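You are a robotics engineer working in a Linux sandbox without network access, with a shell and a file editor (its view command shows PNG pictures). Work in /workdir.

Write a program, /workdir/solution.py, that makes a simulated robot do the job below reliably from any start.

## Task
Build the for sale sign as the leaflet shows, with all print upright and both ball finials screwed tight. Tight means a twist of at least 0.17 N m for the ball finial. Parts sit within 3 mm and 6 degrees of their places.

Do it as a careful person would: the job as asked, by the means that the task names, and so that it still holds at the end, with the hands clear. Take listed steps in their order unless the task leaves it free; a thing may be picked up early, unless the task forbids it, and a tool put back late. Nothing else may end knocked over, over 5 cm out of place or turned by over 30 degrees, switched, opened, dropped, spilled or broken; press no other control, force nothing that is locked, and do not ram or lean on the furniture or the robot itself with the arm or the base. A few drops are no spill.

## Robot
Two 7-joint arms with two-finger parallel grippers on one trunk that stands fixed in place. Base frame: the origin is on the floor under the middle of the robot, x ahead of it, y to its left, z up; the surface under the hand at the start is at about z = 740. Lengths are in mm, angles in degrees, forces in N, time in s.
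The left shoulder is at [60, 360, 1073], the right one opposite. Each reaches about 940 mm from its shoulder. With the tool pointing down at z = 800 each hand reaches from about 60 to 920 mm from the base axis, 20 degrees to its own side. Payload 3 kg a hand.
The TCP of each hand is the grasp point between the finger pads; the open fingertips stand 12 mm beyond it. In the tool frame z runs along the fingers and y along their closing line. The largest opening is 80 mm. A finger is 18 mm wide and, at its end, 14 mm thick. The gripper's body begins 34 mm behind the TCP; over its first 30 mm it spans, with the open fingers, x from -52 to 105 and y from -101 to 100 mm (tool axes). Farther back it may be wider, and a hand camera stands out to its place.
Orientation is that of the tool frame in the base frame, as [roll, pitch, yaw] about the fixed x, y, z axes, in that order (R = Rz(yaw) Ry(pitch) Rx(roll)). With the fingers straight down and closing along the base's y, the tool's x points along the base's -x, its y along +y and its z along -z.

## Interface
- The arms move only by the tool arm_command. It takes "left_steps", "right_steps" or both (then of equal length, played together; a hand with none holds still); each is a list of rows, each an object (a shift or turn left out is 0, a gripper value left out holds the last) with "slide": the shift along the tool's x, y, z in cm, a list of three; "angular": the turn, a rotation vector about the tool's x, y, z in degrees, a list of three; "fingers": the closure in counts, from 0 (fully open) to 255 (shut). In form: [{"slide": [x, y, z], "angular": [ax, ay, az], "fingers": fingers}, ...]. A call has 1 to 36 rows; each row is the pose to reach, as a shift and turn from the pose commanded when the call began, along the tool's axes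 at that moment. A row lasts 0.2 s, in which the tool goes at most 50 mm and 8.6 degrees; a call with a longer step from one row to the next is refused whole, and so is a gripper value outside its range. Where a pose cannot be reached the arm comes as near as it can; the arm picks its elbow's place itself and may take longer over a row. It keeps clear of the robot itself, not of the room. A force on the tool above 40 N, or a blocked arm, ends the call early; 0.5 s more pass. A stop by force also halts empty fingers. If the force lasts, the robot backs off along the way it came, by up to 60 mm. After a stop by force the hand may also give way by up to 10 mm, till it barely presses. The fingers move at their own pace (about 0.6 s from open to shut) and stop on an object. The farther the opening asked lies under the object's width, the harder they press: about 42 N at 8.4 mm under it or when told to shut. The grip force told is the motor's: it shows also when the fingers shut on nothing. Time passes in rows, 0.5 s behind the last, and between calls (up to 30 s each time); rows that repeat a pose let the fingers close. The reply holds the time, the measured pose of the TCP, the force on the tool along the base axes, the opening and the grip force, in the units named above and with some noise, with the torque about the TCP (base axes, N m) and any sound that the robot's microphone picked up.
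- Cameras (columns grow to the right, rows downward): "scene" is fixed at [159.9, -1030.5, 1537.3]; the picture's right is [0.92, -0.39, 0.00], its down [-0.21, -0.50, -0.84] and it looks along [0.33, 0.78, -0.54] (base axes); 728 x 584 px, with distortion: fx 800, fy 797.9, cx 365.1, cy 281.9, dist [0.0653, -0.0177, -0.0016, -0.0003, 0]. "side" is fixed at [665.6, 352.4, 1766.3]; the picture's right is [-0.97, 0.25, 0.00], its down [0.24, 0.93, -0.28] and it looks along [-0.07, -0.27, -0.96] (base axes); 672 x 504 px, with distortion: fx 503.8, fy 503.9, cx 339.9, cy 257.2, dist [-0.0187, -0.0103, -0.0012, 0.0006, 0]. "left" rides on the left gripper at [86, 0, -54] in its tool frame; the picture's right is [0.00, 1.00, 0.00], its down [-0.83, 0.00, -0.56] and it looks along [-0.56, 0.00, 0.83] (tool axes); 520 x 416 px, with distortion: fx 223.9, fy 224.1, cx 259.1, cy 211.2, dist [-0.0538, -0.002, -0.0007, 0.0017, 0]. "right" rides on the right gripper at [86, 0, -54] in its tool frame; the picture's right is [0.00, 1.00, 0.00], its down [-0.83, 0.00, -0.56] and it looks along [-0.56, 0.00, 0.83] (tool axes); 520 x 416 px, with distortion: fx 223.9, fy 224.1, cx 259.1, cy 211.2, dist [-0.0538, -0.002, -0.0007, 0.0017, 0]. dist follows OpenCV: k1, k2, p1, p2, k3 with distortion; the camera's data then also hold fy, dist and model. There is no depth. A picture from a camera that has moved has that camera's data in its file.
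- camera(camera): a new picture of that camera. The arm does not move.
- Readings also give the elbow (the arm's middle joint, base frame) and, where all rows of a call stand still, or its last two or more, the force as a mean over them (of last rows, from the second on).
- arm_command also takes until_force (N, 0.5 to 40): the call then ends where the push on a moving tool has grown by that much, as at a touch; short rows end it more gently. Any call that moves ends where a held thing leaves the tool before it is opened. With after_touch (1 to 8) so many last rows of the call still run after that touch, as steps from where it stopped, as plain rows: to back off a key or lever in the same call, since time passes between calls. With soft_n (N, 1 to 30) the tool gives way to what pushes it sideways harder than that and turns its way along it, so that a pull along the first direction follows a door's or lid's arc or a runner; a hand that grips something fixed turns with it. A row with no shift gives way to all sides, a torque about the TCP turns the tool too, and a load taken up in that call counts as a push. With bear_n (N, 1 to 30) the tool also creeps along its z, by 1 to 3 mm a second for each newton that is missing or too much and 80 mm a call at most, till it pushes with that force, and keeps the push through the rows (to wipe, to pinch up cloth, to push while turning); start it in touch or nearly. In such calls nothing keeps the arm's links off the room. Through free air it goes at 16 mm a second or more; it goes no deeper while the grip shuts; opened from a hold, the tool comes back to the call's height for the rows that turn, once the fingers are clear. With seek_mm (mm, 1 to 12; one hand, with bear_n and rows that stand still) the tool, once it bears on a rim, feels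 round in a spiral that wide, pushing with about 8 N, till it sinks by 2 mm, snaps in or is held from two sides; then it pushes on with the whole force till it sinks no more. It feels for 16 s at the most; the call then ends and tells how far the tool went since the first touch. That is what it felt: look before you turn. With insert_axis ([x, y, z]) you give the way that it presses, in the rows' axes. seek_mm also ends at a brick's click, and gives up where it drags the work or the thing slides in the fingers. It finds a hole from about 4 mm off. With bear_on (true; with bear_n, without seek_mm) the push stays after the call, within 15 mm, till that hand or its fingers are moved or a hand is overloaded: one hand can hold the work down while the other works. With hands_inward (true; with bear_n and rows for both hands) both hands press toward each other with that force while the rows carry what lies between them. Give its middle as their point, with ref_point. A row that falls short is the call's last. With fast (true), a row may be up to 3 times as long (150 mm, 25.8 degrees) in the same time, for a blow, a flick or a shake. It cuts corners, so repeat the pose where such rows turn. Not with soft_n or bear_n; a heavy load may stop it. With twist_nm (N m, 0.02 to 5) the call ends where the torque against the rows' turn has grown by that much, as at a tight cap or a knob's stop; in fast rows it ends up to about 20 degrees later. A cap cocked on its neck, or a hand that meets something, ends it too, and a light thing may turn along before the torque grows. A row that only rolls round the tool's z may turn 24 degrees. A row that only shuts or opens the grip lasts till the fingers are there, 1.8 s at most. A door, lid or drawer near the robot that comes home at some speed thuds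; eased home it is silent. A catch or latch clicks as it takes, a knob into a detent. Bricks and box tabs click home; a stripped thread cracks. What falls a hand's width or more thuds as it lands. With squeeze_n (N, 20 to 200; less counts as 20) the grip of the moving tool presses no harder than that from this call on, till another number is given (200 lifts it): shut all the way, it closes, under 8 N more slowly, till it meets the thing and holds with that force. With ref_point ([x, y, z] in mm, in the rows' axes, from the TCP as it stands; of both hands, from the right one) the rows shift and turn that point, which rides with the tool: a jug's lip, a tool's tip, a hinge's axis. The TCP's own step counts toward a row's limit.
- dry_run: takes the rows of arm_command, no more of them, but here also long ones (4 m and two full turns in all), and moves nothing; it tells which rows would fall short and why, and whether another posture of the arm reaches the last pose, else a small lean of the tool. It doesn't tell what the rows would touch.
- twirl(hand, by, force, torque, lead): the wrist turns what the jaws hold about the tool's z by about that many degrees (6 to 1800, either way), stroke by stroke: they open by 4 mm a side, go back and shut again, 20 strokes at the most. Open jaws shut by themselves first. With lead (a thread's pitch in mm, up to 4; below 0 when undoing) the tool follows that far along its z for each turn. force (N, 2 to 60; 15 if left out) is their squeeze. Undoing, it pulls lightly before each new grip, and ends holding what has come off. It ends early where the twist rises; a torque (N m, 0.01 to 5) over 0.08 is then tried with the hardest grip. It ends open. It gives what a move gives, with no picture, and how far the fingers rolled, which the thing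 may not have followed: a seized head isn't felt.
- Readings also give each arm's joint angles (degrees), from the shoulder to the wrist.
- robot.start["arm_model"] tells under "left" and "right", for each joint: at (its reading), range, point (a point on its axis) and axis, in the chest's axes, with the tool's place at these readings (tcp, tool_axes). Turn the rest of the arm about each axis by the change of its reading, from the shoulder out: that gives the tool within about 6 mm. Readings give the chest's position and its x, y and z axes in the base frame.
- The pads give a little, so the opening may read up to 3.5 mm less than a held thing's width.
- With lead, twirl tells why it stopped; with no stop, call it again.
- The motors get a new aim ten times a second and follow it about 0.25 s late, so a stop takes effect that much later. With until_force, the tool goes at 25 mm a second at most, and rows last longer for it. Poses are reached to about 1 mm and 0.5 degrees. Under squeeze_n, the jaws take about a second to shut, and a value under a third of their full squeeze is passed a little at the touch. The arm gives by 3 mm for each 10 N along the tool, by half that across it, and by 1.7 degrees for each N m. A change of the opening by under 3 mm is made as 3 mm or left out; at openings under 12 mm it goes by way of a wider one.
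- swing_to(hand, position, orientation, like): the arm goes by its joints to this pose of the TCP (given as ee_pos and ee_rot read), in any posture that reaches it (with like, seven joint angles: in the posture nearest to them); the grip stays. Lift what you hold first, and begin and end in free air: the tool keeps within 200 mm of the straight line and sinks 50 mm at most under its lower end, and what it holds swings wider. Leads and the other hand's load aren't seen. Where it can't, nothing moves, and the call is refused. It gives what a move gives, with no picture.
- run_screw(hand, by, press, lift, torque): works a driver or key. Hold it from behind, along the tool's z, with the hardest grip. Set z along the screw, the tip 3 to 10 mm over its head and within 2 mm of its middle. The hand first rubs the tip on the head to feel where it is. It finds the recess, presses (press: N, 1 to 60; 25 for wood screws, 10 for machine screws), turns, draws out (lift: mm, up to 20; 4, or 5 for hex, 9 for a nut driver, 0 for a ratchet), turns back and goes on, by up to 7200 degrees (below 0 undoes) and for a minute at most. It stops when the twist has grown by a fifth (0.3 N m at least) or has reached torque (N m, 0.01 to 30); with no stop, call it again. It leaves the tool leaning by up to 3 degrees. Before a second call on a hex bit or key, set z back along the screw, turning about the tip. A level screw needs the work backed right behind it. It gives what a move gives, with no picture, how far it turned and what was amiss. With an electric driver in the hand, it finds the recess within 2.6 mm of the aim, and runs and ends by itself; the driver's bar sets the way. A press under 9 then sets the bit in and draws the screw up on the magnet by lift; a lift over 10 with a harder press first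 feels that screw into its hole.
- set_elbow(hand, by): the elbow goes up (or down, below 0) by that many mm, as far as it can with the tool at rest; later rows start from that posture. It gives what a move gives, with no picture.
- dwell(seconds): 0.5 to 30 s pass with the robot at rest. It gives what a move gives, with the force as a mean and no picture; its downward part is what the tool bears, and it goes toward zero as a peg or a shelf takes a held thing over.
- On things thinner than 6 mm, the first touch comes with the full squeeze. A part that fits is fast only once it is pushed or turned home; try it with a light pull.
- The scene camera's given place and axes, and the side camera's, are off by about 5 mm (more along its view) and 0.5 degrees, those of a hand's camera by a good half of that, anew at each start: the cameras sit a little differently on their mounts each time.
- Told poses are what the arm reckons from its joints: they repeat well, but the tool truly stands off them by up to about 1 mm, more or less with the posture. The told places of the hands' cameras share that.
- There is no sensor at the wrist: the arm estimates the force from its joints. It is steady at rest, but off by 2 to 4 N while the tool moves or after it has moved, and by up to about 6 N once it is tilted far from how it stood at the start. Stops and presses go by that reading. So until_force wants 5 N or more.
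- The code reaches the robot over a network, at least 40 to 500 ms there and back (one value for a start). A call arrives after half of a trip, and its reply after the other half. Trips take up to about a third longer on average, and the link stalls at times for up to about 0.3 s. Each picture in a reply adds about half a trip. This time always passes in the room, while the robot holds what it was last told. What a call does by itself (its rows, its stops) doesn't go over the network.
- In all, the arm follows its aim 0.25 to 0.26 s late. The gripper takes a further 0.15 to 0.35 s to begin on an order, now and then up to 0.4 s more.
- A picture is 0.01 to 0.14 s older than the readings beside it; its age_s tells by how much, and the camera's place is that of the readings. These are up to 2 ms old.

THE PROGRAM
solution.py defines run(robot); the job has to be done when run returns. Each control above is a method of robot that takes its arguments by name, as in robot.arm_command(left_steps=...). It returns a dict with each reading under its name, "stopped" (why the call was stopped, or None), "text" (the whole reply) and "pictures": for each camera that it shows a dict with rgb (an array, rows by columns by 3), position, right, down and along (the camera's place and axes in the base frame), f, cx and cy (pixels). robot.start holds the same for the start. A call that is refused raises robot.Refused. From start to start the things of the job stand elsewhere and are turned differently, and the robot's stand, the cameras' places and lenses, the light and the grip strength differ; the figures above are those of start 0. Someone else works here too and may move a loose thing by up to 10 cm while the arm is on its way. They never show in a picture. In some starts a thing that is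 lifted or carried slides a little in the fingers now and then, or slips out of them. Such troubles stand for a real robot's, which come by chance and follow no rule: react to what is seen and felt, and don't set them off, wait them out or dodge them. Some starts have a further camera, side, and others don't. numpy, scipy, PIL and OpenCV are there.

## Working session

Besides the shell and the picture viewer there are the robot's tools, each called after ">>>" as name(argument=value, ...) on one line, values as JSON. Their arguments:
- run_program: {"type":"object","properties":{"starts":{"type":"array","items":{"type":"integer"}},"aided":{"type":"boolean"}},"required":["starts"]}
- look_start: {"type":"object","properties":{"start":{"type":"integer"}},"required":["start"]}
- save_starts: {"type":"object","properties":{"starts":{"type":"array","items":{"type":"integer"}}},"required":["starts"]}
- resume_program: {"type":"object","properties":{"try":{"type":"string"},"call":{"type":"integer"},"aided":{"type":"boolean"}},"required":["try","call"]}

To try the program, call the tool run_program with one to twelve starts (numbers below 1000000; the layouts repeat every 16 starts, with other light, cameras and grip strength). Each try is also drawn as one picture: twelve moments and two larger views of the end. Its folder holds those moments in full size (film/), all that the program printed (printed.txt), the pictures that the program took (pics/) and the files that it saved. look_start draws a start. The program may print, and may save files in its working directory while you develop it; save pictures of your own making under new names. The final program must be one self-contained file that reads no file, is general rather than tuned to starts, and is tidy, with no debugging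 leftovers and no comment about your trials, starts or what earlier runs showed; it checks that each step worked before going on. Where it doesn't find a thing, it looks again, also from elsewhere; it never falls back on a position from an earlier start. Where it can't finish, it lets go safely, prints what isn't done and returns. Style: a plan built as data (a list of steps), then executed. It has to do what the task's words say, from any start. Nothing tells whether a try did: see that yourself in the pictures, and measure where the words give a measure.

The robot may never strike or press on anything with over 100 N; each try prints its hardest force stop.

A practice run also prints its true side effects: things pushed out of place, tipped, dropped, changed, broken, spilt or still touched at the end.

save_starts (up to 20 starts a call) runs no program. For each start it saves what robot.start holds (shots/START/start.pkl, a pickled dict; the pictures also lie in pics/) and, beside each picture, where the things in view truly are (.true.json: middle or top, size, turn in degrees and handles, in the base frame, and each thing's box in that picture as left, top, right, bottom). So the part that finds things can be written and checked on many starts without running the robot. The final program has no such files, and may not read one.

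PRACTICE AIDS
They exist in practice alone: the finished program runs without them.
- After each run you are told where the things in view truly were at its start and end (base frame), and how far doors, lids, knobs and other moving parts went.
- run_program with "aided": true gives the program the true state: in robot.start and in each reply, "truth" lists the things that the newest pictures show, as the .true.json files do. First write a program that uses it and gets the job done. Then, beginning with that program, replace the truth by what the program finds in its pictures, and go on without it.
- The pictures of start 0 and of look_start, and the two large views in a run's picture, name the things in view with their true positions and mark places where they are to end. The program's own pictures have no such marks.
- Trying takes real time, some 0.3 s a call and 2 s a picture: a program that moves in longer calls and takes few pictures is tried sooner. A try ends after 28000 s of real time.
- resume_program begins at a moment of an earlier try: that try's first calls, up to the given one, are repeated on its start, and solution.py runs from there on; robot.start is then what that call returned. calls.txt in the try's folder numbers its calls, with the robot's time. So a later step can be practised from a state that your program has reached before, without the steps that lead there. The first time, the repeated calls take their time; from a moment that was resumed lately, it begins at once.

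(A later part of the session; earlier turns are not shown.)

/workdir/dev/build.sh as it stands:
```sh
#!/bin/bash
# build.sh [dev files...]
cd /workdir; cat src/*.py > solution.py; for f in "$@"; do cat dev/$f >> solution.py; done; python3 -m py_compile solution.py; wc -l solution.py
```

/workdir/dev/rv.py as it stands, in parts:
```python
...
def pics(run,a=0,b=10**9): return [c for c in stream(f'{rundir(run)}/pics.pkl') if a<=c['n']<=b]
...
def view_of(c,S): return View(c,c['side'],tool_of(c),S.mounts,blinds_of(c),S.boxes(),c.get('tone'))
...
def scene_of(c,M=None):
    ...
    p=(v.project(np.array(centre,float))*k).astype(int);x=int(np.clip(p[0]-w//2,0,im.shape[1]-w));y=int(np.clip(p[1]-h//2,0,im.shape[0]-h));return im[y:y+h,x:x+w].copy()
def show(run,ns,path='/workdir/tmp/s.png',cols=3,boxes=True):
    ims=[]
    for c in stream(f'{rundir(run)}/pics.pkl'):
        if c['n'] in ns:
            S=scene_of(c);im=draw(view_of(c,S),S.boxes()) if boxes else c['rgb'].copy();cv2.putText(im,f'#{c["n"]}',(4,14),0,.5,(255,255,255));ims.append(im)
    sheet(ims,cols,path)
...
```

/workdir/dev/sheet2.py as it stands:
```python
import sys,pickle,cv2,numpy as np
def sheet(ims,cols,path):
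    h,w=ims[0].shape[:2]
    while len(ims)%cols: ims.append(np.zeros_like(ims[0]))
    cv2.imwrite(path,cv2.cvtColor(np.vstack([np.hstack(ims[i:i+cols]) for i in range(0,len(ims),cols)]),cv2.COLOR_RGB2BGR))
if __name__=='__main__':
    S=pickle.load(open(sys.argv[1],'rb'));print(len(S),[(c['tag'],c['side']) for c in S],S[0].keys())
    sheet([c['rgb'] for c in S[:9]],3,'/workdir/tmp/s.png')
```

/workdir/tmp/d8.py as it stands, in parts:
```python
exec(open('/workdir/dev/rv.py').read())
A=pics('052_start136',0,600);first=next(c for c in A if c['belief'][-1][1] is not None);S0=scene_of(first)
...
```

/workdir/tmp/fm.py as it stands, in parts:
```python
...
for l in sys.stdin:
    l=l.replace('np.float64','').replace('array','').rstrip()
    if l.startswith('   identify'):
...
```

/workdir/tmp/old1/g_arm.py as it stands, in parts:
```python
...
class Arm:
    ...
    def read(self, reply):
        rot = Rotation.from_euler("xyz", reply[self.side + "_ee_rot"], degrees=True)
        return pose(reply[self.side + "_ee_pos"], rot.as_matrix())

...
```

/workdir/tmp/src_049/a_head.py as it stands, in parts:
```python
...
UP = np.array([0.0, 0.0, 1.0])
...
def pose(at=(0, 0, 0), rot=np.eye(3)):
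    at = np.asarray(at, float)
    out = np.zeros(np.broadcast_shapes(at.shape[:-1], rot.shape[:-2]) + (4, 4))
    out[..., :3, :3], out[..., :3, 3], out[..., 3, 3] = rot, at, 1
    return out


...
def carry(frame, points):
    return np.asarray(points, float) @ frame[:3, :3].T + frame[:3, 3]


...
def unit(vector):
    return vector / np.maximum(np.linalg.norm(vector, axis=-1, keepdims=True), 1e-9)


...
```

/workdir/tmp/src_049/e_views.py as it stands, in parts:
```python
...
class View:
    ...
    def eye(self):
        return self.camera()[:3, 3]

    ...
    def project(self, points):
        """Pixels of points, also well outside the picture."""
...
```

```bash
cd /workdir; timeout 400 python3 dev/p1.py 13 14 15 > tmp/o3.txt 2>&1; sleep 20; cat tmp/o1.txt tmp/o3.txt | grep -o "^[0-9]* \|HAUL[^|]*\|FETCH[^|]*\|LOST.*\|DRAG[^|]*\|Error.*\|[0-9]* [0-9]* MB" | tr '\n' ' ' | sed 's/MB /MB\n/g' | tail -9; grep "^7 " tmp/o2.txt
```

```text
1  HAUL [-90. -60.] 0 True  96 308 MB
2  68 308 MB
3  64 309 MB
4  HAUL [0. 0.] 15 True  69 313 MB
5  HAUL [-90.   0.] 15 True  78 313 MB
6  HAUL [-60.   0.] 0 True  153 313 MB
13  HAUL [  0. -60.] 0 True  113 298 MB
14  64 299 MB
15  44 304 MB
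7 site[17s] |post r1 seat0t0/5 |post r1 seat0t0/5 |FETCH finial |finia r13 table5/12 |strip l47 hand12/1 seat9t7/5 |panel l0 seat0t7/4 |rail r1 seat0t0/7 |finia r7[10s] seat2t45/8 scrr0 |finia l35[8s] hand3/7 seat0t0/10 scrl0 |plate l0 seat0t7/5 |orang l4 seat0t0/10 |teal  l6 seat2t45/7 |green l0 seat0t15/11 |holde r7 seat2t29/7 |pack r7 seat2t37/6 |pen r0 seat0t7/10 74 300 MB
```

```bash
cd /workdir; sleep 100; cat tmp/o1.txt | tail -1 | cut -c1-80; dev/build.sh hook.py; cp solution.py tmp/sol_054.py
```

```text
8 site[15s] |post r1 seat0t0/5 |post r3 seat1t37/3 |strip l47 hand12/1 seat9t7/3
2857 solution.py
```

>>> run_program(starts=[167,160,161,163,164,175,168])

```text
start 167: the program ran to its end; ended at 2222 s after 814 calls; force stops 0; side effects: none; picture: runs/054_start167/film.png
truly, at the start (base frame, mm): sign base middle [654.0, -118.0, 827.0], turned -89.0 degrees; phone strip middle [756.0, 234.0, 762.0], turned -85.0 degrees; for sale panel middle [815.0, 239.0, 792.0], turned -85.0 degrees; open house plate middle [696.0, 229.0, 765.0], turned -85.0 degrees; green feature tile middle [641.0, 164.0, 769.0], turned -85.0 degrees; teal feature tile middle [631.0, 283.0, 769.0], turned -85.0 degrees; orange feature tile middle [636.0, 224.0, 769.0], turned -85.0 degrees; grooved post middle [769.0, -391.0, 816.0], turned -93.0 degrees; grooved post middle [762.0, -510.0, 816.0], turned -93.0 degrees; top rail middle [462.0, 65.0, 747.0], turned -88.0 degrees; card holder middle [482.0, -162.0, 757.0], turned 26.0 degrees; business card pack middle [483.0, -386.0, 765.0], turned 27.0 degrees; desk pen middle [766.0, -451.0, 806.0], turned -93.0 degrees; ball finial middle [580.0, -453.0, 752.0], turned -99.0 degrees; ball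 finial middle [944.0, -315.0, 752.0], turned 48.0 degrees; slotted panel holder middle [726.0, 231.0, 750.0], turned -85.0 degrees
truly, at the end (base frame, mm): sign base middle [654.0, -118.0, 827.0], turned -89.0 degrees; phone strip middle [694.0, -118.0, 780.0], turned -89.0 degrees; for sale panel middle [694.0, -118.0, 842.0], turned -89.0 degrees; open house plate middle [694.0, -118.0, 913.0], turned -89.0 degrees; green feature tile middle [612.0, 9.0, 775.0], turned -89.0 degrees; teal feature tile middle [612.0, -41.0, 775.0], turned -89.0 degrees; orange feature tile middle [613.0, -91.0, 775.0], turned -89.0 degrees; grooved post middle [695.0, -206.0, 822.0], turned 91.0 degrees; grooved post middle [693.0, -29.0, 822.0], turned -89.0 degrees; top rail middle [694.0, -118.0, 896.0], turned -89.0 degrees; card holder middle [615.0, -177.0, 773.0], turned -89.0 degrees; business card pack middle [615.0, -177.0, 786.0], turned -89.0 degrees; desk pen middle [617.0, -257.0, 804.0], turned -59.0 degrees; ball finial middle [696.0, -206.0, 922.0], turned -53.0 degrees; ball finial middle [692.0, -30.0, 922.0], turned -26.0 degrees; fan blade middle [580.0, -638.0, 766.0], turned 90.0 degrees

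start 160: the program ran to its end; ended at 2258 s after 770 calls; force stops 0; side effects: none; picture: runs/054_start160/film.png
truly, at the start (base frame, mm): sign base middle [638.0, -2.0, 827.0], turned -90.0 degrees; phone strip middle [718.0, 334.0, 762.0], turned -91.0 degrees; for sale panel middle [778.0, 333.0, 792.0], turned -91.0 degrees; open house plate middle [658.0, 335.0, 765.0], turned -91.0 degrees; green feature tile middle [597.0, 276.0, 769.0], turned -91.0 degrees; teal feature tile middle [599.0, 396.0, 769.0], turned -91.0 degrees; orange feature tile middle [598.0, 336.0, 769.0], turned -91.0 degrees; grooved post middle [776.0, -229.0, 816.0], turned -94.0 degrees; grooved post middle [768.0, -349.0, 816.0], turned -94.0 degrees; top rail middle [509.0, 93.0, 747.0], turned -81.0 degrees; card holder middle [777.0, -78.0, 757.0], turned 16.0 degrees; business card pack middle [642.0, -411.0, 765.0], turned -8.0 degrees; desk pen middle [772.0, -289.0, 806.0], turned -94.0 degrees; ball finial middle [499.0, -234.0, 752.0], turned 45.0 degrees; ball finial middle [765.0, -173.0, 752.0], turned 178.0 degrees; slotted panel holder middle [688.0, 334.0, 750.0], turned -91.0 degrees
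truly, at the end (base frame, mm): sign base middle [638.0, -2.0, 827.0], turned -89.0 degrees; phone strip middle [678.0, -2.0, 780.0], turned -89.0 degrees; for sale panel middle [677.0, -2.0, 842.0], turned -89.0 degrees; open house plate middle [678.0, -2.0, 913.0], turned -90.0 degrees; green feature tile middle [597.0, 125.0, 775.0], turned -89.0 degrees; teal feature tile middle [597.0, 76.0, 775.0], turned -89.0 degrees; orange feature tile middle [597.0, 25.0, 775.0], turned -89.0 degrees; grooved post middle [679.0, -90.0, 822.0], turned -89.0 degrees; grooved post middle [677.0, 86.0, 822.0], turned 89.0 degrees; top rail middle [678.0, -2.0, 896.0], turned -90.0 degrees; card holder middle [599.0, -61.0, 773.0], turned 90.0 degrees; business card pack middle [600.0, -61.0, 786.0], turned -90.0 degrees; desk pen middle [599.0, -140.0, 804.0], turned 106.0 degrees; ball finial middle [679.0, -90.0, 922.0], turned -53.0 degrees; ball finial middle [677.0, 86.0, 922.0], turned -129.0 degrees; fan blade middle [530.0, -538.0, 766.0], turned 90.0 degrees

start 161: the program ran to its end; ended at 3165 s after 1164 calls; force stops 0; side effects: none; picture: runs/054_start161/film.png
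truly, at the start (base frame, mm): sign base middle [735.0, -85.0, 827.0], turned -91.0 degrees; phone strip middle [812.0, 299.0, 762.0], turned -66.0 degrees; for sale panel middle [867.0, 324.0, 792.0], turned -66.0 degrees; open house plate middle [758.0, 274.0, 765.0], turned -66.0 degrees; green feature tile middle [728.0, 195.0, 769.0], turned -66.0 degrees; teal feature tile middle [678.0, 304.0, 769.0], turned -66.0 degrees; orange feature tile middle [703.0, 249.0, 769.0], turned -66.0 degrees; grooved post middle [811.0, -301.0, 816.0], turned -95.0 degrees; grooved post middle [799.0, -421.0, 816.0], turned -95.0 degrees; top rail middle [533.0, 149.0, 747.0], turned 89.0 degrees; card holder middle [618.0, -179.0, 757.0], turned -111.0 degrees; business card pack middle [448.0, -336.0, 765.0], turned 69.0 degrees; desk pen middle [805.0, -361.0, 806.0], turned -95.0 degrees; ball finial middle [835.0, -119.0, 752.0], turned 100.0 degrees; ball finial middle [496.0, -255.0, 752.0], turned -146.0 degrees; slotted panel holder middle [785.0, 286.0, 750.0], turned -66.0 degrees
truly, at the end (base frame, mm): sign base middle [645.0, -143.0, 827.0], turned -91.0 degrees; phone strip middle [685.0, -143.0, 780.0], turned -91.0 degrees; for sale panel middle [684.0, -143.0, 842.0], turned -91.0 degrees; open house plate middle [685.0, -144.0, 913.0], turned -91.0 degrees; green feature tile middle [607.0, -15.0, 775.0], turned -91.0 degrees; teal feature tile middle [606.0, -65.0, 775.0], turned -91.0 degrees; orange feature tile middle [606.0, -114.0, 775.0], turned 89.0 degrees; grooved post middle [683.0, -231.0, 822.0], turned 89.0 degrees; grooved post middle [687.0, -55.0, 822.0], turned -91.0 degrees; top rail middle [685.0, -145.0, 896.0], turned 89.0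 degrees; card holder middle [604.0, -200.0, 773.0], turned 89.0 degrees; business card pack middle [604.0, -200.0, 786.0], turned -91.0 degrees; desk pen middle [604.0, -280.0, 804.0], turned 119.0 degrees; ball finial middle [683.0, -232.0, 922.0], turned -16.0 degrees; ball finial middle [687.0, -56.0, 922.0], turned 60.0 degrees; fan blade middle [630.0, -588.0, 766.0], turned 90.0 degrees

start 163: the program ran to its end; ended at 2728 s after 884 calls; force stops 0; side effects: none; picture: runs/054_start163/film.png
truly, at the start (base frame, mm): sign base middle [513.0, -31.0, 827.0], turned 118.0 degrees; phone strip middle [717.0, 278.0, 762.0], turned -104.0 degrees; for sale panel middle [775.0, 263.0, 792.0], turned -104.0 degrees; open house plate middle [659.0, 293.0, 765.0], turned -104.0 degrees; green feature tile middle [586.0, 250.0, 769.0], turned -104.0 degrees; teal feature tile middle [616.0, 366.0, 769.0], turned -104.0 degrees; orange feature tile middle [601.0, 308.0, 769.0], turned -104.0 degrees; grooved post middle [834.0, -263.0, 816.0], turned -113.0 degrees; grooved post middle [788.0, -374.0, 816.0], turned -113.0 degrees; top rail middle [775.0, -52.0, 747.0], turned 89.0 degrees; card holder middle [541.0, -323.0, 757.0], turned 68.0 degrees; business card pack middle [696.0, -12.0, 765.0], turned 108.0 degrees; desk pen middle [811.0, -319.0, 806.0], turned -113.0 degrees; ball finial middle [608.0, -375.0, 752.0], turned 114.0 degrees; ball finial middle [706.0, -258.0, 752.0], turned -55.0 degrees; slotted panel holder middle [688.0, 285.0, 750.0], turned -104.0 degrees
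truly, at the end (base frame, mm): sign base middle [511.0, -32.0, 827.0], turned 118.0 degrees; phone strip middle [476.0, -51.0, 780.0], turned -62.0 degrees; for sale panel middle [476.0, -51.0, 842.0], turned -62.0 degrees; open house plate middle [476.0, -51.0, 913.0], turned -62.0 degrees; green feature tile middle [607.0, -125.0, 775.0], turned -62.0 degrees; teal feature tile middle [583.0, -81.0, 775.0], turned -62.0 degrees; orange feature tile middle [560.0, -37.0, 775.0], turned 118.0 degrees; grooved post middle [517.0, -129.0, 822.0], turned -62.0 degrees; grooved post middle [434.0, 27.0, 822.0], turned -62.0 degrees; top rail middle [476.0, -51.0, 896.0], turned -62.0 degrees; card holder middle [519.0, 38.0, 773.0], turned -62.0 degrees; business card pack middle [519.0, 39.0, 786.0], turned -62.0 degrees; desk pen middle [481.0, 108.0, 804.0], turned 148.0 degrees; ball finial middle [434.0, 27.0, 922.0], turned 29.0 degrees; ball finial middle [517.0, -128.0, 922.0], turned 25.0 degrees; fan blade middle [530.0, -538.0, 766.0], turned 90.0 degrees

start 164: the program ran to its end; ended at 2283 s after 877 calls; force stops 0; side effects: none; picture: runs/054_start164/film.png
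truly, at the start (base frame, mm): sign base middle [578.0, -13.0, 827.0], turned -171.0 degrees; phone strip middle [766.0, 286.0, 762.0], turned -88.0 degrees; for sale panel middle [826.0, 288.0, 792.0], turned -88.0 degrees; open house plate middle [707.0, 284.0, 765.0], turned -88.0 degrees; green feature tile middle [649.0, 222.0, 769.0], turned -88.0 degrees; teal feature tile middle [644.0, 342.0, 769.0], turned -88.0 degrees; orange feature tile middle [647.0, 282.0, 769.0], turned -88.0 degrees; grooved post middle [771.0, -180.0, 816.0], turned -78.0 degrees; grooved post middle [797.0, -297.0, 816.0], turned -78.0 degrees; top rail middle [560.0, -241.0, 747.0], turned -76.0 degrees; card holder middle [870.0, 32.0, 757.0], turned -118.0 degrees; business card pack middle [574.0, -461.0, 765.0], turned 82.0 degrees; desk pen middle [784.0, -238.0, 806.0], turned -78.0 degrees; ball finial middle [848.0, -424.0, 752.0], turned -137.0 degrees; ball finial middle [652.0, -249.0, 752.0], turned 37.0 degrees; post holder middle [784.0, -239.0, 754.0], turned -78.0 degrees
truly, at the end (base frame, mm): sign base middle [577.0, -14.0, 827.0], turned -157.0 degrees; phone strip middle [591.0, -51.0, 780.0], turned 23.0 degrees; for sale panel middle [593.0, -51.0, 842.0], turned -156.0 degrees; open house plate middle [593.0, -51.0, 913.0], turned 24.0 degrees; green feature tile middle [678.0, 73.0, 775.0], turned 23.0 degrees; teal feature tile middle [633.0, 53.0, 775.0], turned -156.0 degrees; orange feature tile middle [586.0, 33.0, 775.0], turned -157.0 degrees; grooved post middle [511.0, -86.0, 822.0], turned 24.0 degrees; grooved post middle [673.0, -16.0, 822.0], turned -157.0 degrees; top rail middle [592.0, -51.0, 896.0], turned 24.0 degrees; card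 holder middle [507.0, -1.0, 773.0], turned -156.0 degrees; business card pack middle [507.0, -1.0, 786.0], turned 23.0 degrees; desk pen middle [434.0, -32.0, 804.0], turned -66.0 degrees; ball finial middle [673.0, -16.0, 922.0], turned -155.0 degrees; ball finial middle [512.0, -86.0, 922.0], turned -19.0 degrees; fan blade middle [630.0, -588.0, 766.0], turned 90.0 degrees

start 175: the program ran to its end; ended at 1902 s after 755 calls; force stops 0; side effects: none; picture: runs/054_start175/film.png
truly, at the start (base frame, mm): sign base middle [696.0, -101.0, 827.0], turned -87.0 degrees; phone strip middle [802.0, 181.0, 762.0], turned -92.0 degrees; for sale panel middle [862.0, 179.0, 792.0], turned -92.0 degrees; open house plate middle [742.0, 183.0, 765.0], turned -92.0 degrees; green feature tile middle [680.0, 125.0, 769.0], turned -92.0 degrees; teal feature tile middle [684.0, 245.0, 769.0], turned -92.0 degrees; orange feature tile middle [682.0, 185.0, 769.0], turned -92.0 degrees; grooved post middle [811.0, -318.0, 816.0], turned -92.0 degrees; grooved post middle [807.0, -438.0, 816.0], turned -92.0 degrees; top rail middle [528.0, 31.0, 747.0], turned 89.0 degrees; card holder middle [693.0, -466.0, 757.0], turned 107.0 degrees; business card pack middle [487.0, -278.0, 765.0], turned 10.0 degrees; desk pen middle [809.0, -378.0, 806.0], turned -92.0 degrees; ball finial middle [612.0, -425.0, 752.0], turned -5.0 degrees; ball finial middle [580.0, -112.0, 752.0], turned -40.0 degrees; slotted panel holder middle [772.0, 182.0, 750.0], turned -92.0 degrees
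truly, at the end (base frame, mm): sign base middle [695.0, -101.0, 827.0], turned -87.0 degrees; phone strip middle [735.0, -100.0, 780.0], turned -87.0 degrees; for sale panel middle [736.0, -99.0, 842.0], turned -87.0 degrees; open house plate middle [736.0, -99.0, 913.0], turned -87.0 degrees; green feature tile middle [650.0, 24.0, 775.0], turned -88.0 degrees; teal feature tile middle [652.0, -25.0, 775.0], turned -88.0 degrees; orange feature tile middle [654.0, -75.0, 775.0], turned -87.0 degrees; grooved post middle [731.0, -12.0, 822.0], turned 94.0 degrees; grooved post middle [740.0, -187.0, 822.0], turned -87.0 degrees; top rail middle [736.0, -100.0, 896.0], turned 93.0 degrees; card holder middle [658.0, -161.0, 773.0], turned -88.0 degrees; business card pack middle [658.0, -160.0, 786.0], turned -87.0 degrees; desk pen middle [661.0, -241.0, 804.0], turned 158.0 degrees; ball finial middle [739.0, -187.0, 922.0], turned -85.0 degrees; ball finial middle [731.0, -12.0, 922.0], turned -131.0 degrees; fan blade middle [580.0, -638.0, 766.0], turned 90.0 degrees

start 168: the program ran to its end; ended at 2402 s after 947 calls; force stops 0; side effects: none; picture: runs/054_start168/film.png
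truly, at the start (base frame, mm): sign base middle [716.0, 53.0, 827.0], turned -106.0 degrees; phone strip middle [720.0, 388.0, 762.0], turned -87.0 degrees; for sale panel middle [780.0, 391.0, 792.0], turned -87.0 degrees; open house plate middle [661.0, 385.0, 765.0], turned -87.0 degrees; green feature tile middle [603.0, 323.0, 769.0], turned -87.0 degrees; teal feature tile middle [598.0, 443.0, 769.0], turned -87.0 degrees; orange feature tile middle [601.0, 383.0, 769.0], turned -87.0 degrees; grooved post middle [813.0, -201.0, 816.0], turned -88.0 degrees; grooved post middle [817.0, -321.0, 816.0], turned -88.0 degrees; top rail middle [558.0, 0.0, 747.0], turned -85.0 degrees; card holder middle [603.0, -271.0, 757.0], turned 145.0 degrees; business card pack middle [913.0, -308.0, 765.0], turned 66.0 degrees; desk pen middle [815.0, -261.0, 806.0], turned -88.0 degrees; ball finial middle [615.0, -170.0, 752.0], turned 64.0 degrees; ball finial middle [692.0, -306.0, 752.0], turned 15.0 degrees; slotted panel holder middle [691.0, 387.0, 750.0], turned -87.0 degrees
truly, at the end (base frame, mm): sign base middle [716.0, 52.0, 827.0], turned -106.0 degrees; phone strip middle [754.0, 41.0, 780.0], turned -106.0 degrees; for sale panel middle [755.0, 41.0, 842.0], turned -106.0 degrees; open house plate middle [754.0, 41.0, 913.0], turned -106.0 degrees; green feature tile middle [712.0, 187.0, 775.0], turned -106.0 degrees; teal feature tile middle [698.0, 138.0, 775.0], turned -106.0 degrees; orange feature tile middle [685.0, 90.0, 775.0], turned 75.0 degrees; grooved post middle [778.0, 126.0, 822.0], turned -106.0 degrees; grooved post middle [730.0, -43.0, 822.0], turned -106.0 degrees; top rail middle [754.0, 41.0, 896.0], turned -105.0 degrees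; card holder middle [661.0, 7.0, 773.0], turned -106.0 degrees; business card pack middle [661.0, 8.0, 786.0], turned 74.0 degrees; desk pen middle [640.0, -69.0, 804.0], turned 179.0 degrees; ball finial middle [730.0, -43.0, 922.0], turned -85.0 degrees; ball finial middle [778.0, 126.0, 922.0], turned -163.0 degrees; fan blade middle [580.0, -488.0, 766.0], turned 90.0 degrees
```

```bash
cd /workdir; for s in 167 160 161 163 164 175 168; do echo "== $s $(grep "^TROU\|^HITCH\|^DRAG\|^TIP\|^PULL\|^HAUL\|REFUSED\|passed its limit" runs/054_start$s/log.txt | sed 's/^TROUBLE the//; s/REFUSED swing_to.*/R/' | cut -c1-70 | uniq -c | sed 's/^ *1 //; s/^ *//' | tr '\n' ';' | cut -c1-700)"; cat runs/054_start$s/printed.txt; grep "   print" runs/054_start$s/log.txt | awk '$(NF-1)<0' | tr '\n' ';'; done; grep -h "screwed" -A3 runs/054_start167/log.txt | cut -c1-420 | head -8
```

```text
== 167 DRAG finial right 24 [ 943.6 -314.9  752. ] [-330.    0.    0.] 0 tilt;finial has not stayed where it was put;PULL [-25.   -1.4   1. ];R;
   print green tile -1 49;== 160 R;
   print pack -1 49;== 161 HAUL;part has slipped out of the left hand;2  finial does not go in;TROUBLE again the finial is caught;
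== 163 part has slipped out of the left hand;8   R;part has slipped out of the right hand;R;pen does not sit in its seat;
== 164 HAUL;7   R;pen does not sit in its seat;
== 175 R;pen does not sit in its seat;
== 168 9   R;2  pen does not sit in its seat;
   screwed True [ 0.9 -0.6 -6.5]
  #428 1195s twirl r n0 [695.8, -205.6, 918.0] F [-1.3, -1.3, 1.5] o 36.5  {'by': 120, 'force': 20, 'torque': 0.18, 'lead': 1.25} fingers rolled: 2.0 | strokes: 2 | stopped: the twist at the wrist rose to the torque asked for
  #429 1196s arm_c r n2 [695.8, -205.5, 918.1] F [-1.2, 1.8, 0.5] o 44.5  {'f': 45} 
  #430 1198s arm_c r n1 [695.8, -205.5, 918.0] F [-0.9, 1.8, 0.4] o 23.2 g28 {'squeeze_n': 30, 'f': 0} 
--
   screwed True [ 0.2  0.  -6.2]
  #521 1571s twirl l n0 [692.1, -30.2, 918.4] F [-0.2, -1.3, -0.8] o 36.3  {'by': 120, 'force': 20, 'torque': 0.18, 'lead': 1.25} fingers rolled: 23.0 | strokes: 2 | stopped: the twist at the wrist rose to the torque asked for
  #522 1573s arm_c l n7 [692.1, -30.6, 918.8] F [-1.3, -0.3, -0.8] o 45.2  {'f': 45} 
```

```bash
cd /workdir; cat > dev/fin.py <<'EOF'
# fin.py RUN... : the sign at the end, cut from the last pictures that the program took
exec(open('/workdir/dev/rv.py').read())
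ims=[]
for run in sys.argv[1:]:
    P=pics(run)[-6:];S=scene_of(P[-1]);front=-S.base.pose[:3,1];mid=carry(S.base.pose,(0,0,80))
    V=[view_of(c,S) for c in P];v=max(V,key=lambda v:abs(unit(v.eye()-mid)@front)+.3*(unit(v.eye()-mid)@front>0))
    up=v.project(mid+30*UP)-v.project(mid);a=np.degrees(np.arctan2(up[0],-up[1]));c=v.project(mid);k=1.6*np.linalg.norm(v.eye()-mid)/300
    M=cv2.getRotationMatrix2D(tuple(c.tolist()),a,k);M[:,2]+=np.array([210,150])-c
    im=cv2.warpAffine(v.rgb.clip(0,255).astype(np.uint8),M,(420,320),flags=cv2.INTER_CUBIC);cv2.putText(im,run,(4,14),0,.5,(255,0,255));ims.append(im)
sheet(ims,4,'/workdir/tmp/s.png')
EOF
python3 dev/fin.py 054_start{167,160,161,163,164,175,168}
```

```text
(no output)
```

View /workdir/tmp/s.png

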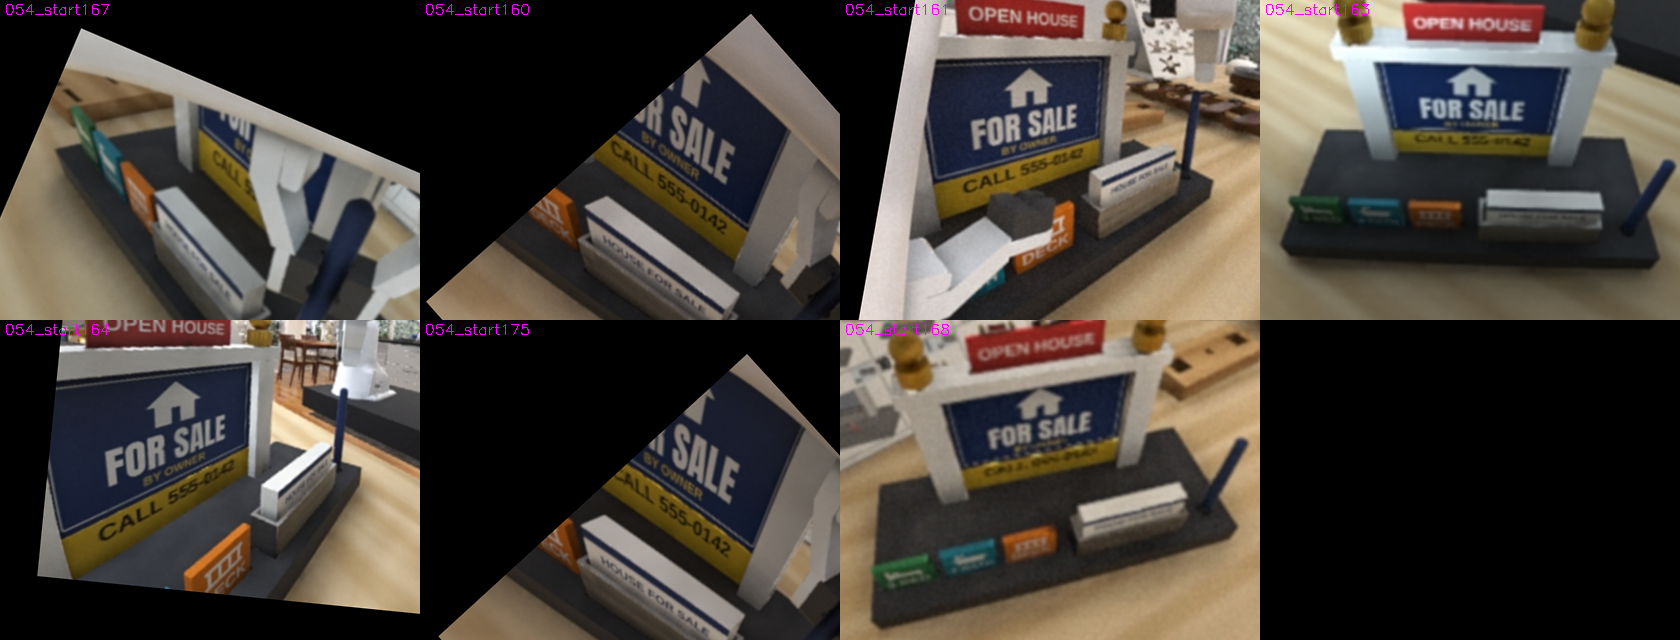

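```bash
cd /workdir; grep -n "^DRAG" -B1 -A14 runs/054_start167/log.txt | sed 's/np.float64//g; s/array//g' | cut -c1-150 | grep -v camera; grep -n "traces finial\|^PULL\|TAKE fin\|AWKW" runs/054_start167/log.txt | sed 's/array//g' | cut -c1-150; echo; grep -n "finial does not go in" runs/054_start161/log.txt; awk '/TAKE finial/{c++} c>=1' runs/054_start161/log.txt | grep "TAKE\|MOVE\|poke\|sink\|TROU\|gauge\|seek" | sed 's/np.float64//g; s/array//g' | cut -c1-230 | head -42
```

```text
185-   print post 4 50
186:DRAG finial right 24 [ 943.6 -314.9  752. ] [-330.    0.    0.] 0 tilt 40
187-  #129 298s arm_c r n6 [692.0, -30.4, 1099.3] F [0.3, 0.3, 0.6] o 37.8   
188-  #130 304s swing r n0 [935.3, -323.9, 1100.5] F [-1.7, 1.3, -0.5] o 37.8   
189-  #131 306s arm_c r n4 [934.9, -323.8, 966.1] F [-1.0, 0.9, 0.5] o 0.0 g28 {'f': 0} 
190-  #132 313s arm_c r n5 [934.9, -323.7, 790.8] F [0.3, 0.1, 1.4] o 0.0 g27 {'until_force': 14} 
191-  #133 317s arm_c r n14 [935.5, -324.5, 779.3] F [-2.0, 0.0, -1.4] o 0.0 g27 {'until_force': 5.5} stopped in row 14 (right hand): TOUCH
192-  #134 325s arm_c r n36 [837.1, -323.9, 755.3] F [5.0, -0.1, 7.8] o 0.0 g28 {'bear_n': 8} 
193-  #135 326s arm_c r n4 [834.4, -323.8, 779.1] F [-2.5, 0.2, -1.5] o 0.0 g27  
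194-  #136 329s arm_c r n9 [834.3, -324.1, 1100.8] F [0.3, 0.0, 0.3] o 0.0 g28  
195-  #137 330s arm_c r n1 [834.3, -324.0, 1100.2] F [-0.1, -0.2, 0.8] o 79.4  {'f': 80} 
196-  #138 335s swing r n0 [835.5, -317.7, 1099.7] F [-0.1, -1.6, 2.0] o 79.4   
197-  #139 338s arm_c r n10 [835.2, -317.5, 864.3] F [-0.5, 0.3, -0.2] o 79.4   
199-  #141 340s arm_c r n7 [834.9, -317.6, 1099.6] F [-0.7, 0.5, -0.9] o 79.4   
200-  #142 345s swing r n0 [816.6, -275.0, 1100.4] F [-0.7, 0.0, 1.1] o 79.4   
57:AWKWARD ['finial']
241:   traces finial [(([ 934.3, -310.7,  755.7]), 0.29), (([760.9, 200.8, 760.8]), -0.26), (([ 880.2, -332.1,  786.5]), -0.77)]
256:AWKWARD ['finial']
257:PULL [-25.   -1.4   1. ]
282:TAKE finial right 11 w 24.0 [-3.5 -0.   1. ] z [0.8 0.  0.6] tilt 38
544:TAKE finial right 7 w 24.0 [-3.5 -0.  12. ] z [ 0.7  0.  -0.7] tilt 45
648:TAKE finial left 35 w 24.0 [-3.5 -0.  10. ] z [0.9 0.  0.4] tilt 23

1011:TROUBLE the finial does not go in
1171:TROUBLE the finial does not go in
TAKE finial right 11 w 39.0 [-3.5 -3.5 19.5] z [1.  0.3 0. ] tilt 45
   gauge [ 0.4 -0.2 -0. ] [-0.3  0.4 -1.5] s 0.7 0.93 0.85
TAKE post right 1 w 24.0 [  0.   0. 132.] z [ 0. -0. -1.] tilt 0
MOVE ('seat', 0, 0, None)
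   gauge [-1.   0.2  3.6] [0.1 0.  0.1] s 0.8 0.97 0.84
   gauge [-0.1  0.1  0.1] [0. 0. 0.] s 0.8 0.94 0.82
   poke [0. 0.] 0.0 foot [ 0.2  0.6 -4.5] -4.4
   gauge [ 0.  -0.1 -0.3] [-0.   0.   0.1] s 0.83 0.96 0.87
   poke [0. 0.] 0.0 foot [ 0.3  0.6 -4.3] -4.2
   sink left 0.5 height 0.0
TAKE post right 1 w 24.0 [  0.   0. 132.] z [ 0. -0. -1.] tilt 0
MOVE ('seat', 0, 0, None)
   gauge [ 0.1  0.2 -1.1] [ 0.2 -0.1 -0. ] s 0.6 0.97 0.77
   gauge [-0.1 -0.1  0.3] [-0.   0.1 -0.1] s 0.63 0.95 0.8
   poke [0. 0.] 0.0 foot [-1.4 -0.1  0.7] 0.8
  #235 571s arm_c r n2 [687.9, -57.2, 966.7] F [-1.5, 0.8, -0.4] o 23.8 g40 {'bear_n': 8, 'seek_mm': 2.5} the right tool went since the first touch: [0.5, -1.8, -79.8]
   gauge [-0.6  0.1  0.5] [0.  0.6 0. ] s 0.77 1.0 0.91
   poke [0. 0.] 0.0 foot [ -0.5  -0.6 -79.6] -79.2
   sink left 6.7 height 0.0
  #240 595s arm_c r n2 [686.0, -56.1, 888.1] F [0.3, 2.7, 6.5] o 23.8 g41 {'bear_n': 8, 'seek_mm': 2.5} the right tool went since the first touch: [-1.4, 0.1, -0.2]
   sink left -0.2 height 0.0
TAKE strip left 47 w 4.0 [-70.   0.  31.] z [ 0.9  0.  -0.5] tilt 60
MOVE ('hand', 40, 46, (([40.,  0., 34.]), ([-0.1,  0. , -1. ]), (4.0)))
   gauge [-0.5  0.1  0.5] [-0.  -0.5 -0. ] s 0.84 0.98 0.96
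MOVE ('seat', 9, 8, None)
   gauge [-0.8  0.2 -0.3] [-0.3  0.1 -0.1] s 0.72 0.94 0.85
   gauge [-0.1  0.   0.1] [ 0.2 -0.  -0. ] s 0.74 0.95 0.89
   gauge [-0.3 -0.1  0.1] [-0.1  0.1  0. ] s 0.76 1.0 0.94
   poke [0. 0.] 0.0 foot [-1.   0.9 -5.4] -5.1
   sink left -0.3 height 52.5
TAKE panel left 1 w 4.0 [10.  0. 82.] z [-0.3  0.  -1. ] tilt 15
MOVE ('seat', 0, 15, None)
   gauge [-1.3  0.3 -0.7] [0.  0.2 0. ] s 0.88 0.88 0.75
   gauge [-0.  -0.1  0.4] [ 0.  -0.1  0.1] s 0.9 0.91 0.78
   gauge [ 0.3  0.1 -0.1] [-0.2  0.   0. ] s 0.9 0.9 0.77
   poke [0. 0.] 0.0 foot [ 0.5 -0.3 -5.4] -5.3
   sink left 0.6 height 0.0
TAKE rail right 1 w 26.0 [ 0.  0. 16.] z [ 0.  0. -1.] tilt 0
MOVE ('seat', 0, 0, None)
   gauge [-0.8  0.4 -0.4] [ 0.1 -0.2  0. ] s 0.88 0.7 0.64
   gauge [-0.2 -0.1  0.3] [ 0.1  0.  -0. ] s 0.9 0.71 0.66
   gauge [-0.1  0.  -0.1] [ 0.1 -0.1 -0. ] s 0.88 0.73 0.67
```

```bash
cd /workdir; L=runs/054_start161/log.txt; n=$(awk 'NR<1011 && /^TAKE/{k=NR} END{print k}' $L); sed -n "$n,1011p" $L | grep "TAKE\|MOVE\|poke\|sink\|TROU\|gauge\|seek\|lookout" | sed 's/np.float64//g; s/array//g; s/{.bear_n.*touch://; s/ arm_c//' | cut -c1-125 | head -34; echo ...; sed -n '1011,1500p' $L | grep "TAKE\|MOVE\|TROU\|identify\|seated" | sed 's/np.float64//g; s/array//g' | cut -c1-125 | head -22; sed -n '1011,1171p' $L | grep -m7 "poke\|sink"
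```

```text
TAKE finial left 12 w 24.0 [-3.5 -0.   5. ] z [ 0.9  0.  -0.5] tilt 30
MOVE ('seat', 6, 60, None)
   lookout 7.2 [161.6 123.4  60.2]
   gauge [ 1.5  0.2 -1.2] [ 0.  -1.8  0. ] s 0.69 0.86 0.78
   gauge [0.9 0.  0. ] [0.  1.2 0.1] s 0.68 0.88 0.79
   poke [0. 0.] 0.0 foot [-0.2 -0.3  0.2] 0.2
  #546 1450s l n2 [687.6, -53.9, 917.2] F [2.5, 3.5, 0.5] o 23.0 g41  [1.1, -1.1, 0.4] | stopped in row 2 (left hand): it san
   gauge [-0.1 -0.  -0.5] [-0.  -0.9 -0. ] s 0.66 0.87 0.76
   poke [0. 0.] 0.0 foot [0.6 0.9 0.6] 0.8
   poke [0. 0.] 0.0 foot [-0.1 -0.1  0.1] 0.2
  #554 1468s l n2 [685.1, -53.4, 916.9] F [5.1, -0.3, 2.7] o 23.0 g40  [-1.7, -0.3, 0.2] | stopped in row 2 (left hand): it s
   gauge [ 0.2 -0.   0.2] [0.  0.7 0. ] s 0.65 0.92 0.79
   poke [0. 0.] 0.0 foot [ 0.1 -1.4  0.4] 0.7
   poke [0.  0.7] 0.0 foot [0.2 0.6 0.4] 0.4
  #560 1480s l n2 [685.2, -53.0, 916.6] F [3.7, 0.3, 0.6] o 23.0 g41  [-2.0, 0.3, 0.2] | stopped in row 2 (left hand): it san
   gauge [ 0.5 -0.  -0.2] [0.  0.1 0. ] s 0.65 0.87 0.78
   poke [0.  0.7] 0.0 foot [-0.3 -1.4  0.6] 0.7
   poke [ 0.  -0.7] 0.0 foot [-0.4 -0.2  0.8] 0.9
  #568 1498s l n2 [685.0, -53.3, 916.9] F [3.7, 0.1, 1.9] o 23.0 g41  [-1.6, -0.3, 0.2] | stopped in row 2 (left hand): it sa
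   gauge [-1.2  0.  -1.1] [-0.  -2.3 -0. ] s 0.63 0.86 0.77
   poke [ 0.  -0.7] 0.0 foot [-1.7 -1.5  0.2] 0.7
   poke [0.7 0. ] 0.0 foot [ 1.2 -0.1  1.7] 1.7
  #576 1516s l n2 [685.2, -53.1, 916.6] F [3.3, -0.1, 1.4] o 23.0 g41  [-1.2, 2.9, -1.5] | stopped in row 2 (left hand): it s
   gauge [ 0.7 -0.1  1.3] [0.  2.5 0. ] s 0.69 0.9 0.83
   poke [0.7 0. ] 0.0 foot [ 0.2 -1.2  0.1] 0.8
   poke [-0.7  0. ] 0.0 foot [-0.5  0.2  0.3] 0.3
  #582 1530s l n2 [687.7, -53.5, 916.8] F [1.9, 1.1, 0.4] o 23.0 g41  [1.1, -1.1, 0.2] | stopped in row 2 (left hand): it san
   gauge [-0.1  0.1 -0.2] [-0.  -0.3 -0.1] s 0.7 0.91 0.82
   poke [-0.7  0. ] 0.0 foot [-0.   1.3  0.2] 0.2
   poke [0. 0.] 0.0 foot [-0.4 -0.6  0.1] 0.2
  #590 1547s l n2 [687.9, -54.0, 917.2] F [-0.1, 0.9, 1.7] o 23.0 g41  [2.1, -0.5, 0.6] | stopped in row 2 (left hand): it sa
   gauge [ 0.2  0.  -0. ] [0.  0.2 0. ] s 0.67 0.91 0.82
   poke [0. 0.] 0.0 foot [0.6 1.3 0.8] 0.9
   poke [0. 0.] 0.0 foot [ 0.4 -0.5  0.3] 0.3
...
TROUBLE the finial does not go in
MOVE ('seat', 16, 57, None)
TROUBLE the finial does not go in
TROUBLE again the finial is caught
   seated finial [-0.1 -0.  -0. ] 0.0 s 0.0 0.5 near 0.03 0.03
   identify finial -0.65 [((0.0), (0.0)), ((0.0), (0.0)), ((0.0), (0.0)), ((0.0), (0.0)), (0.0, (0.0)), (0.0, (0.0)), (0.0, (
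   identify finial 0.52 [((0.81), (0.67)), ((0.55), (0.33)), ((0.58), (0.37)), ((0.81), (0.68)), ((0.82), (0.65)), ((0.57), (
TAKE finial left 7 w 24.0 [-3.5 -0.  12. ] z [ 0.8  0.  -0.6] tilt 38
MOVE ('seat', 2, 53, None)
   seated finial [-0.8 -0.   0.1] 0.1 s 0.74 0.78 near 0.7 0.7
   seated finial [ 0.  0. -0.] 0.0 s 0.0 0.0 near 0.0 0.0
   seated finial [-0.1 -0.   0.3] 0.1 s 0.67 0.89 near 0.79 0.79
TAKE plate left 1 w 4.0 [ 0.  0. 33.] z [ 0.3  0.  -1. ] tilt 15
MOVE ('seat', 0, 15, None)
   seated plate [ 0.5 -0.1 -1.3] 0.1 s 0.92 0.97 near 0.9 0.9
TAKE orange tile left 3 w 42.0 [ 0.  0. 45.] z [ 0. -0. -1.] tilt 0
MOVE ('seat', 0, 0, None)
   seated orange tile [0.3 0.2 0.4] 0.2 s 0.93 1.0 near 0.95 0.95
TAKE teal tile left 6 w 6.0 [-20.   0.  36.] z [ 0.7  0.  -0.7] tilt 45
MOVE ('seat', 2, 45, None)
   poke [0. 0.] 0.0 foot [-0.2  0.   0.8] 0.9
   poke [0. 0.] 0.0 foot [ 2.5 -7.5  0.1] 0.5
   poke [0. 0.] 0.0 foot [-0.2 -0.4 -0.4] -0.3
   poke [0. 0.] 0.0 foot [ 5.7 -6.3  1.5] 2.0
   poke [0.  0.7] 0.0 foot [0.5 0.9 1.4] 1.4
   poke [0.  0.7] 0.0 foot [ 1.4 -3.4  1.7] 1.8
   poke [ 0.  -0.7] 0.0 foot [ 0.3 -0.7  1.5] 1.5
```

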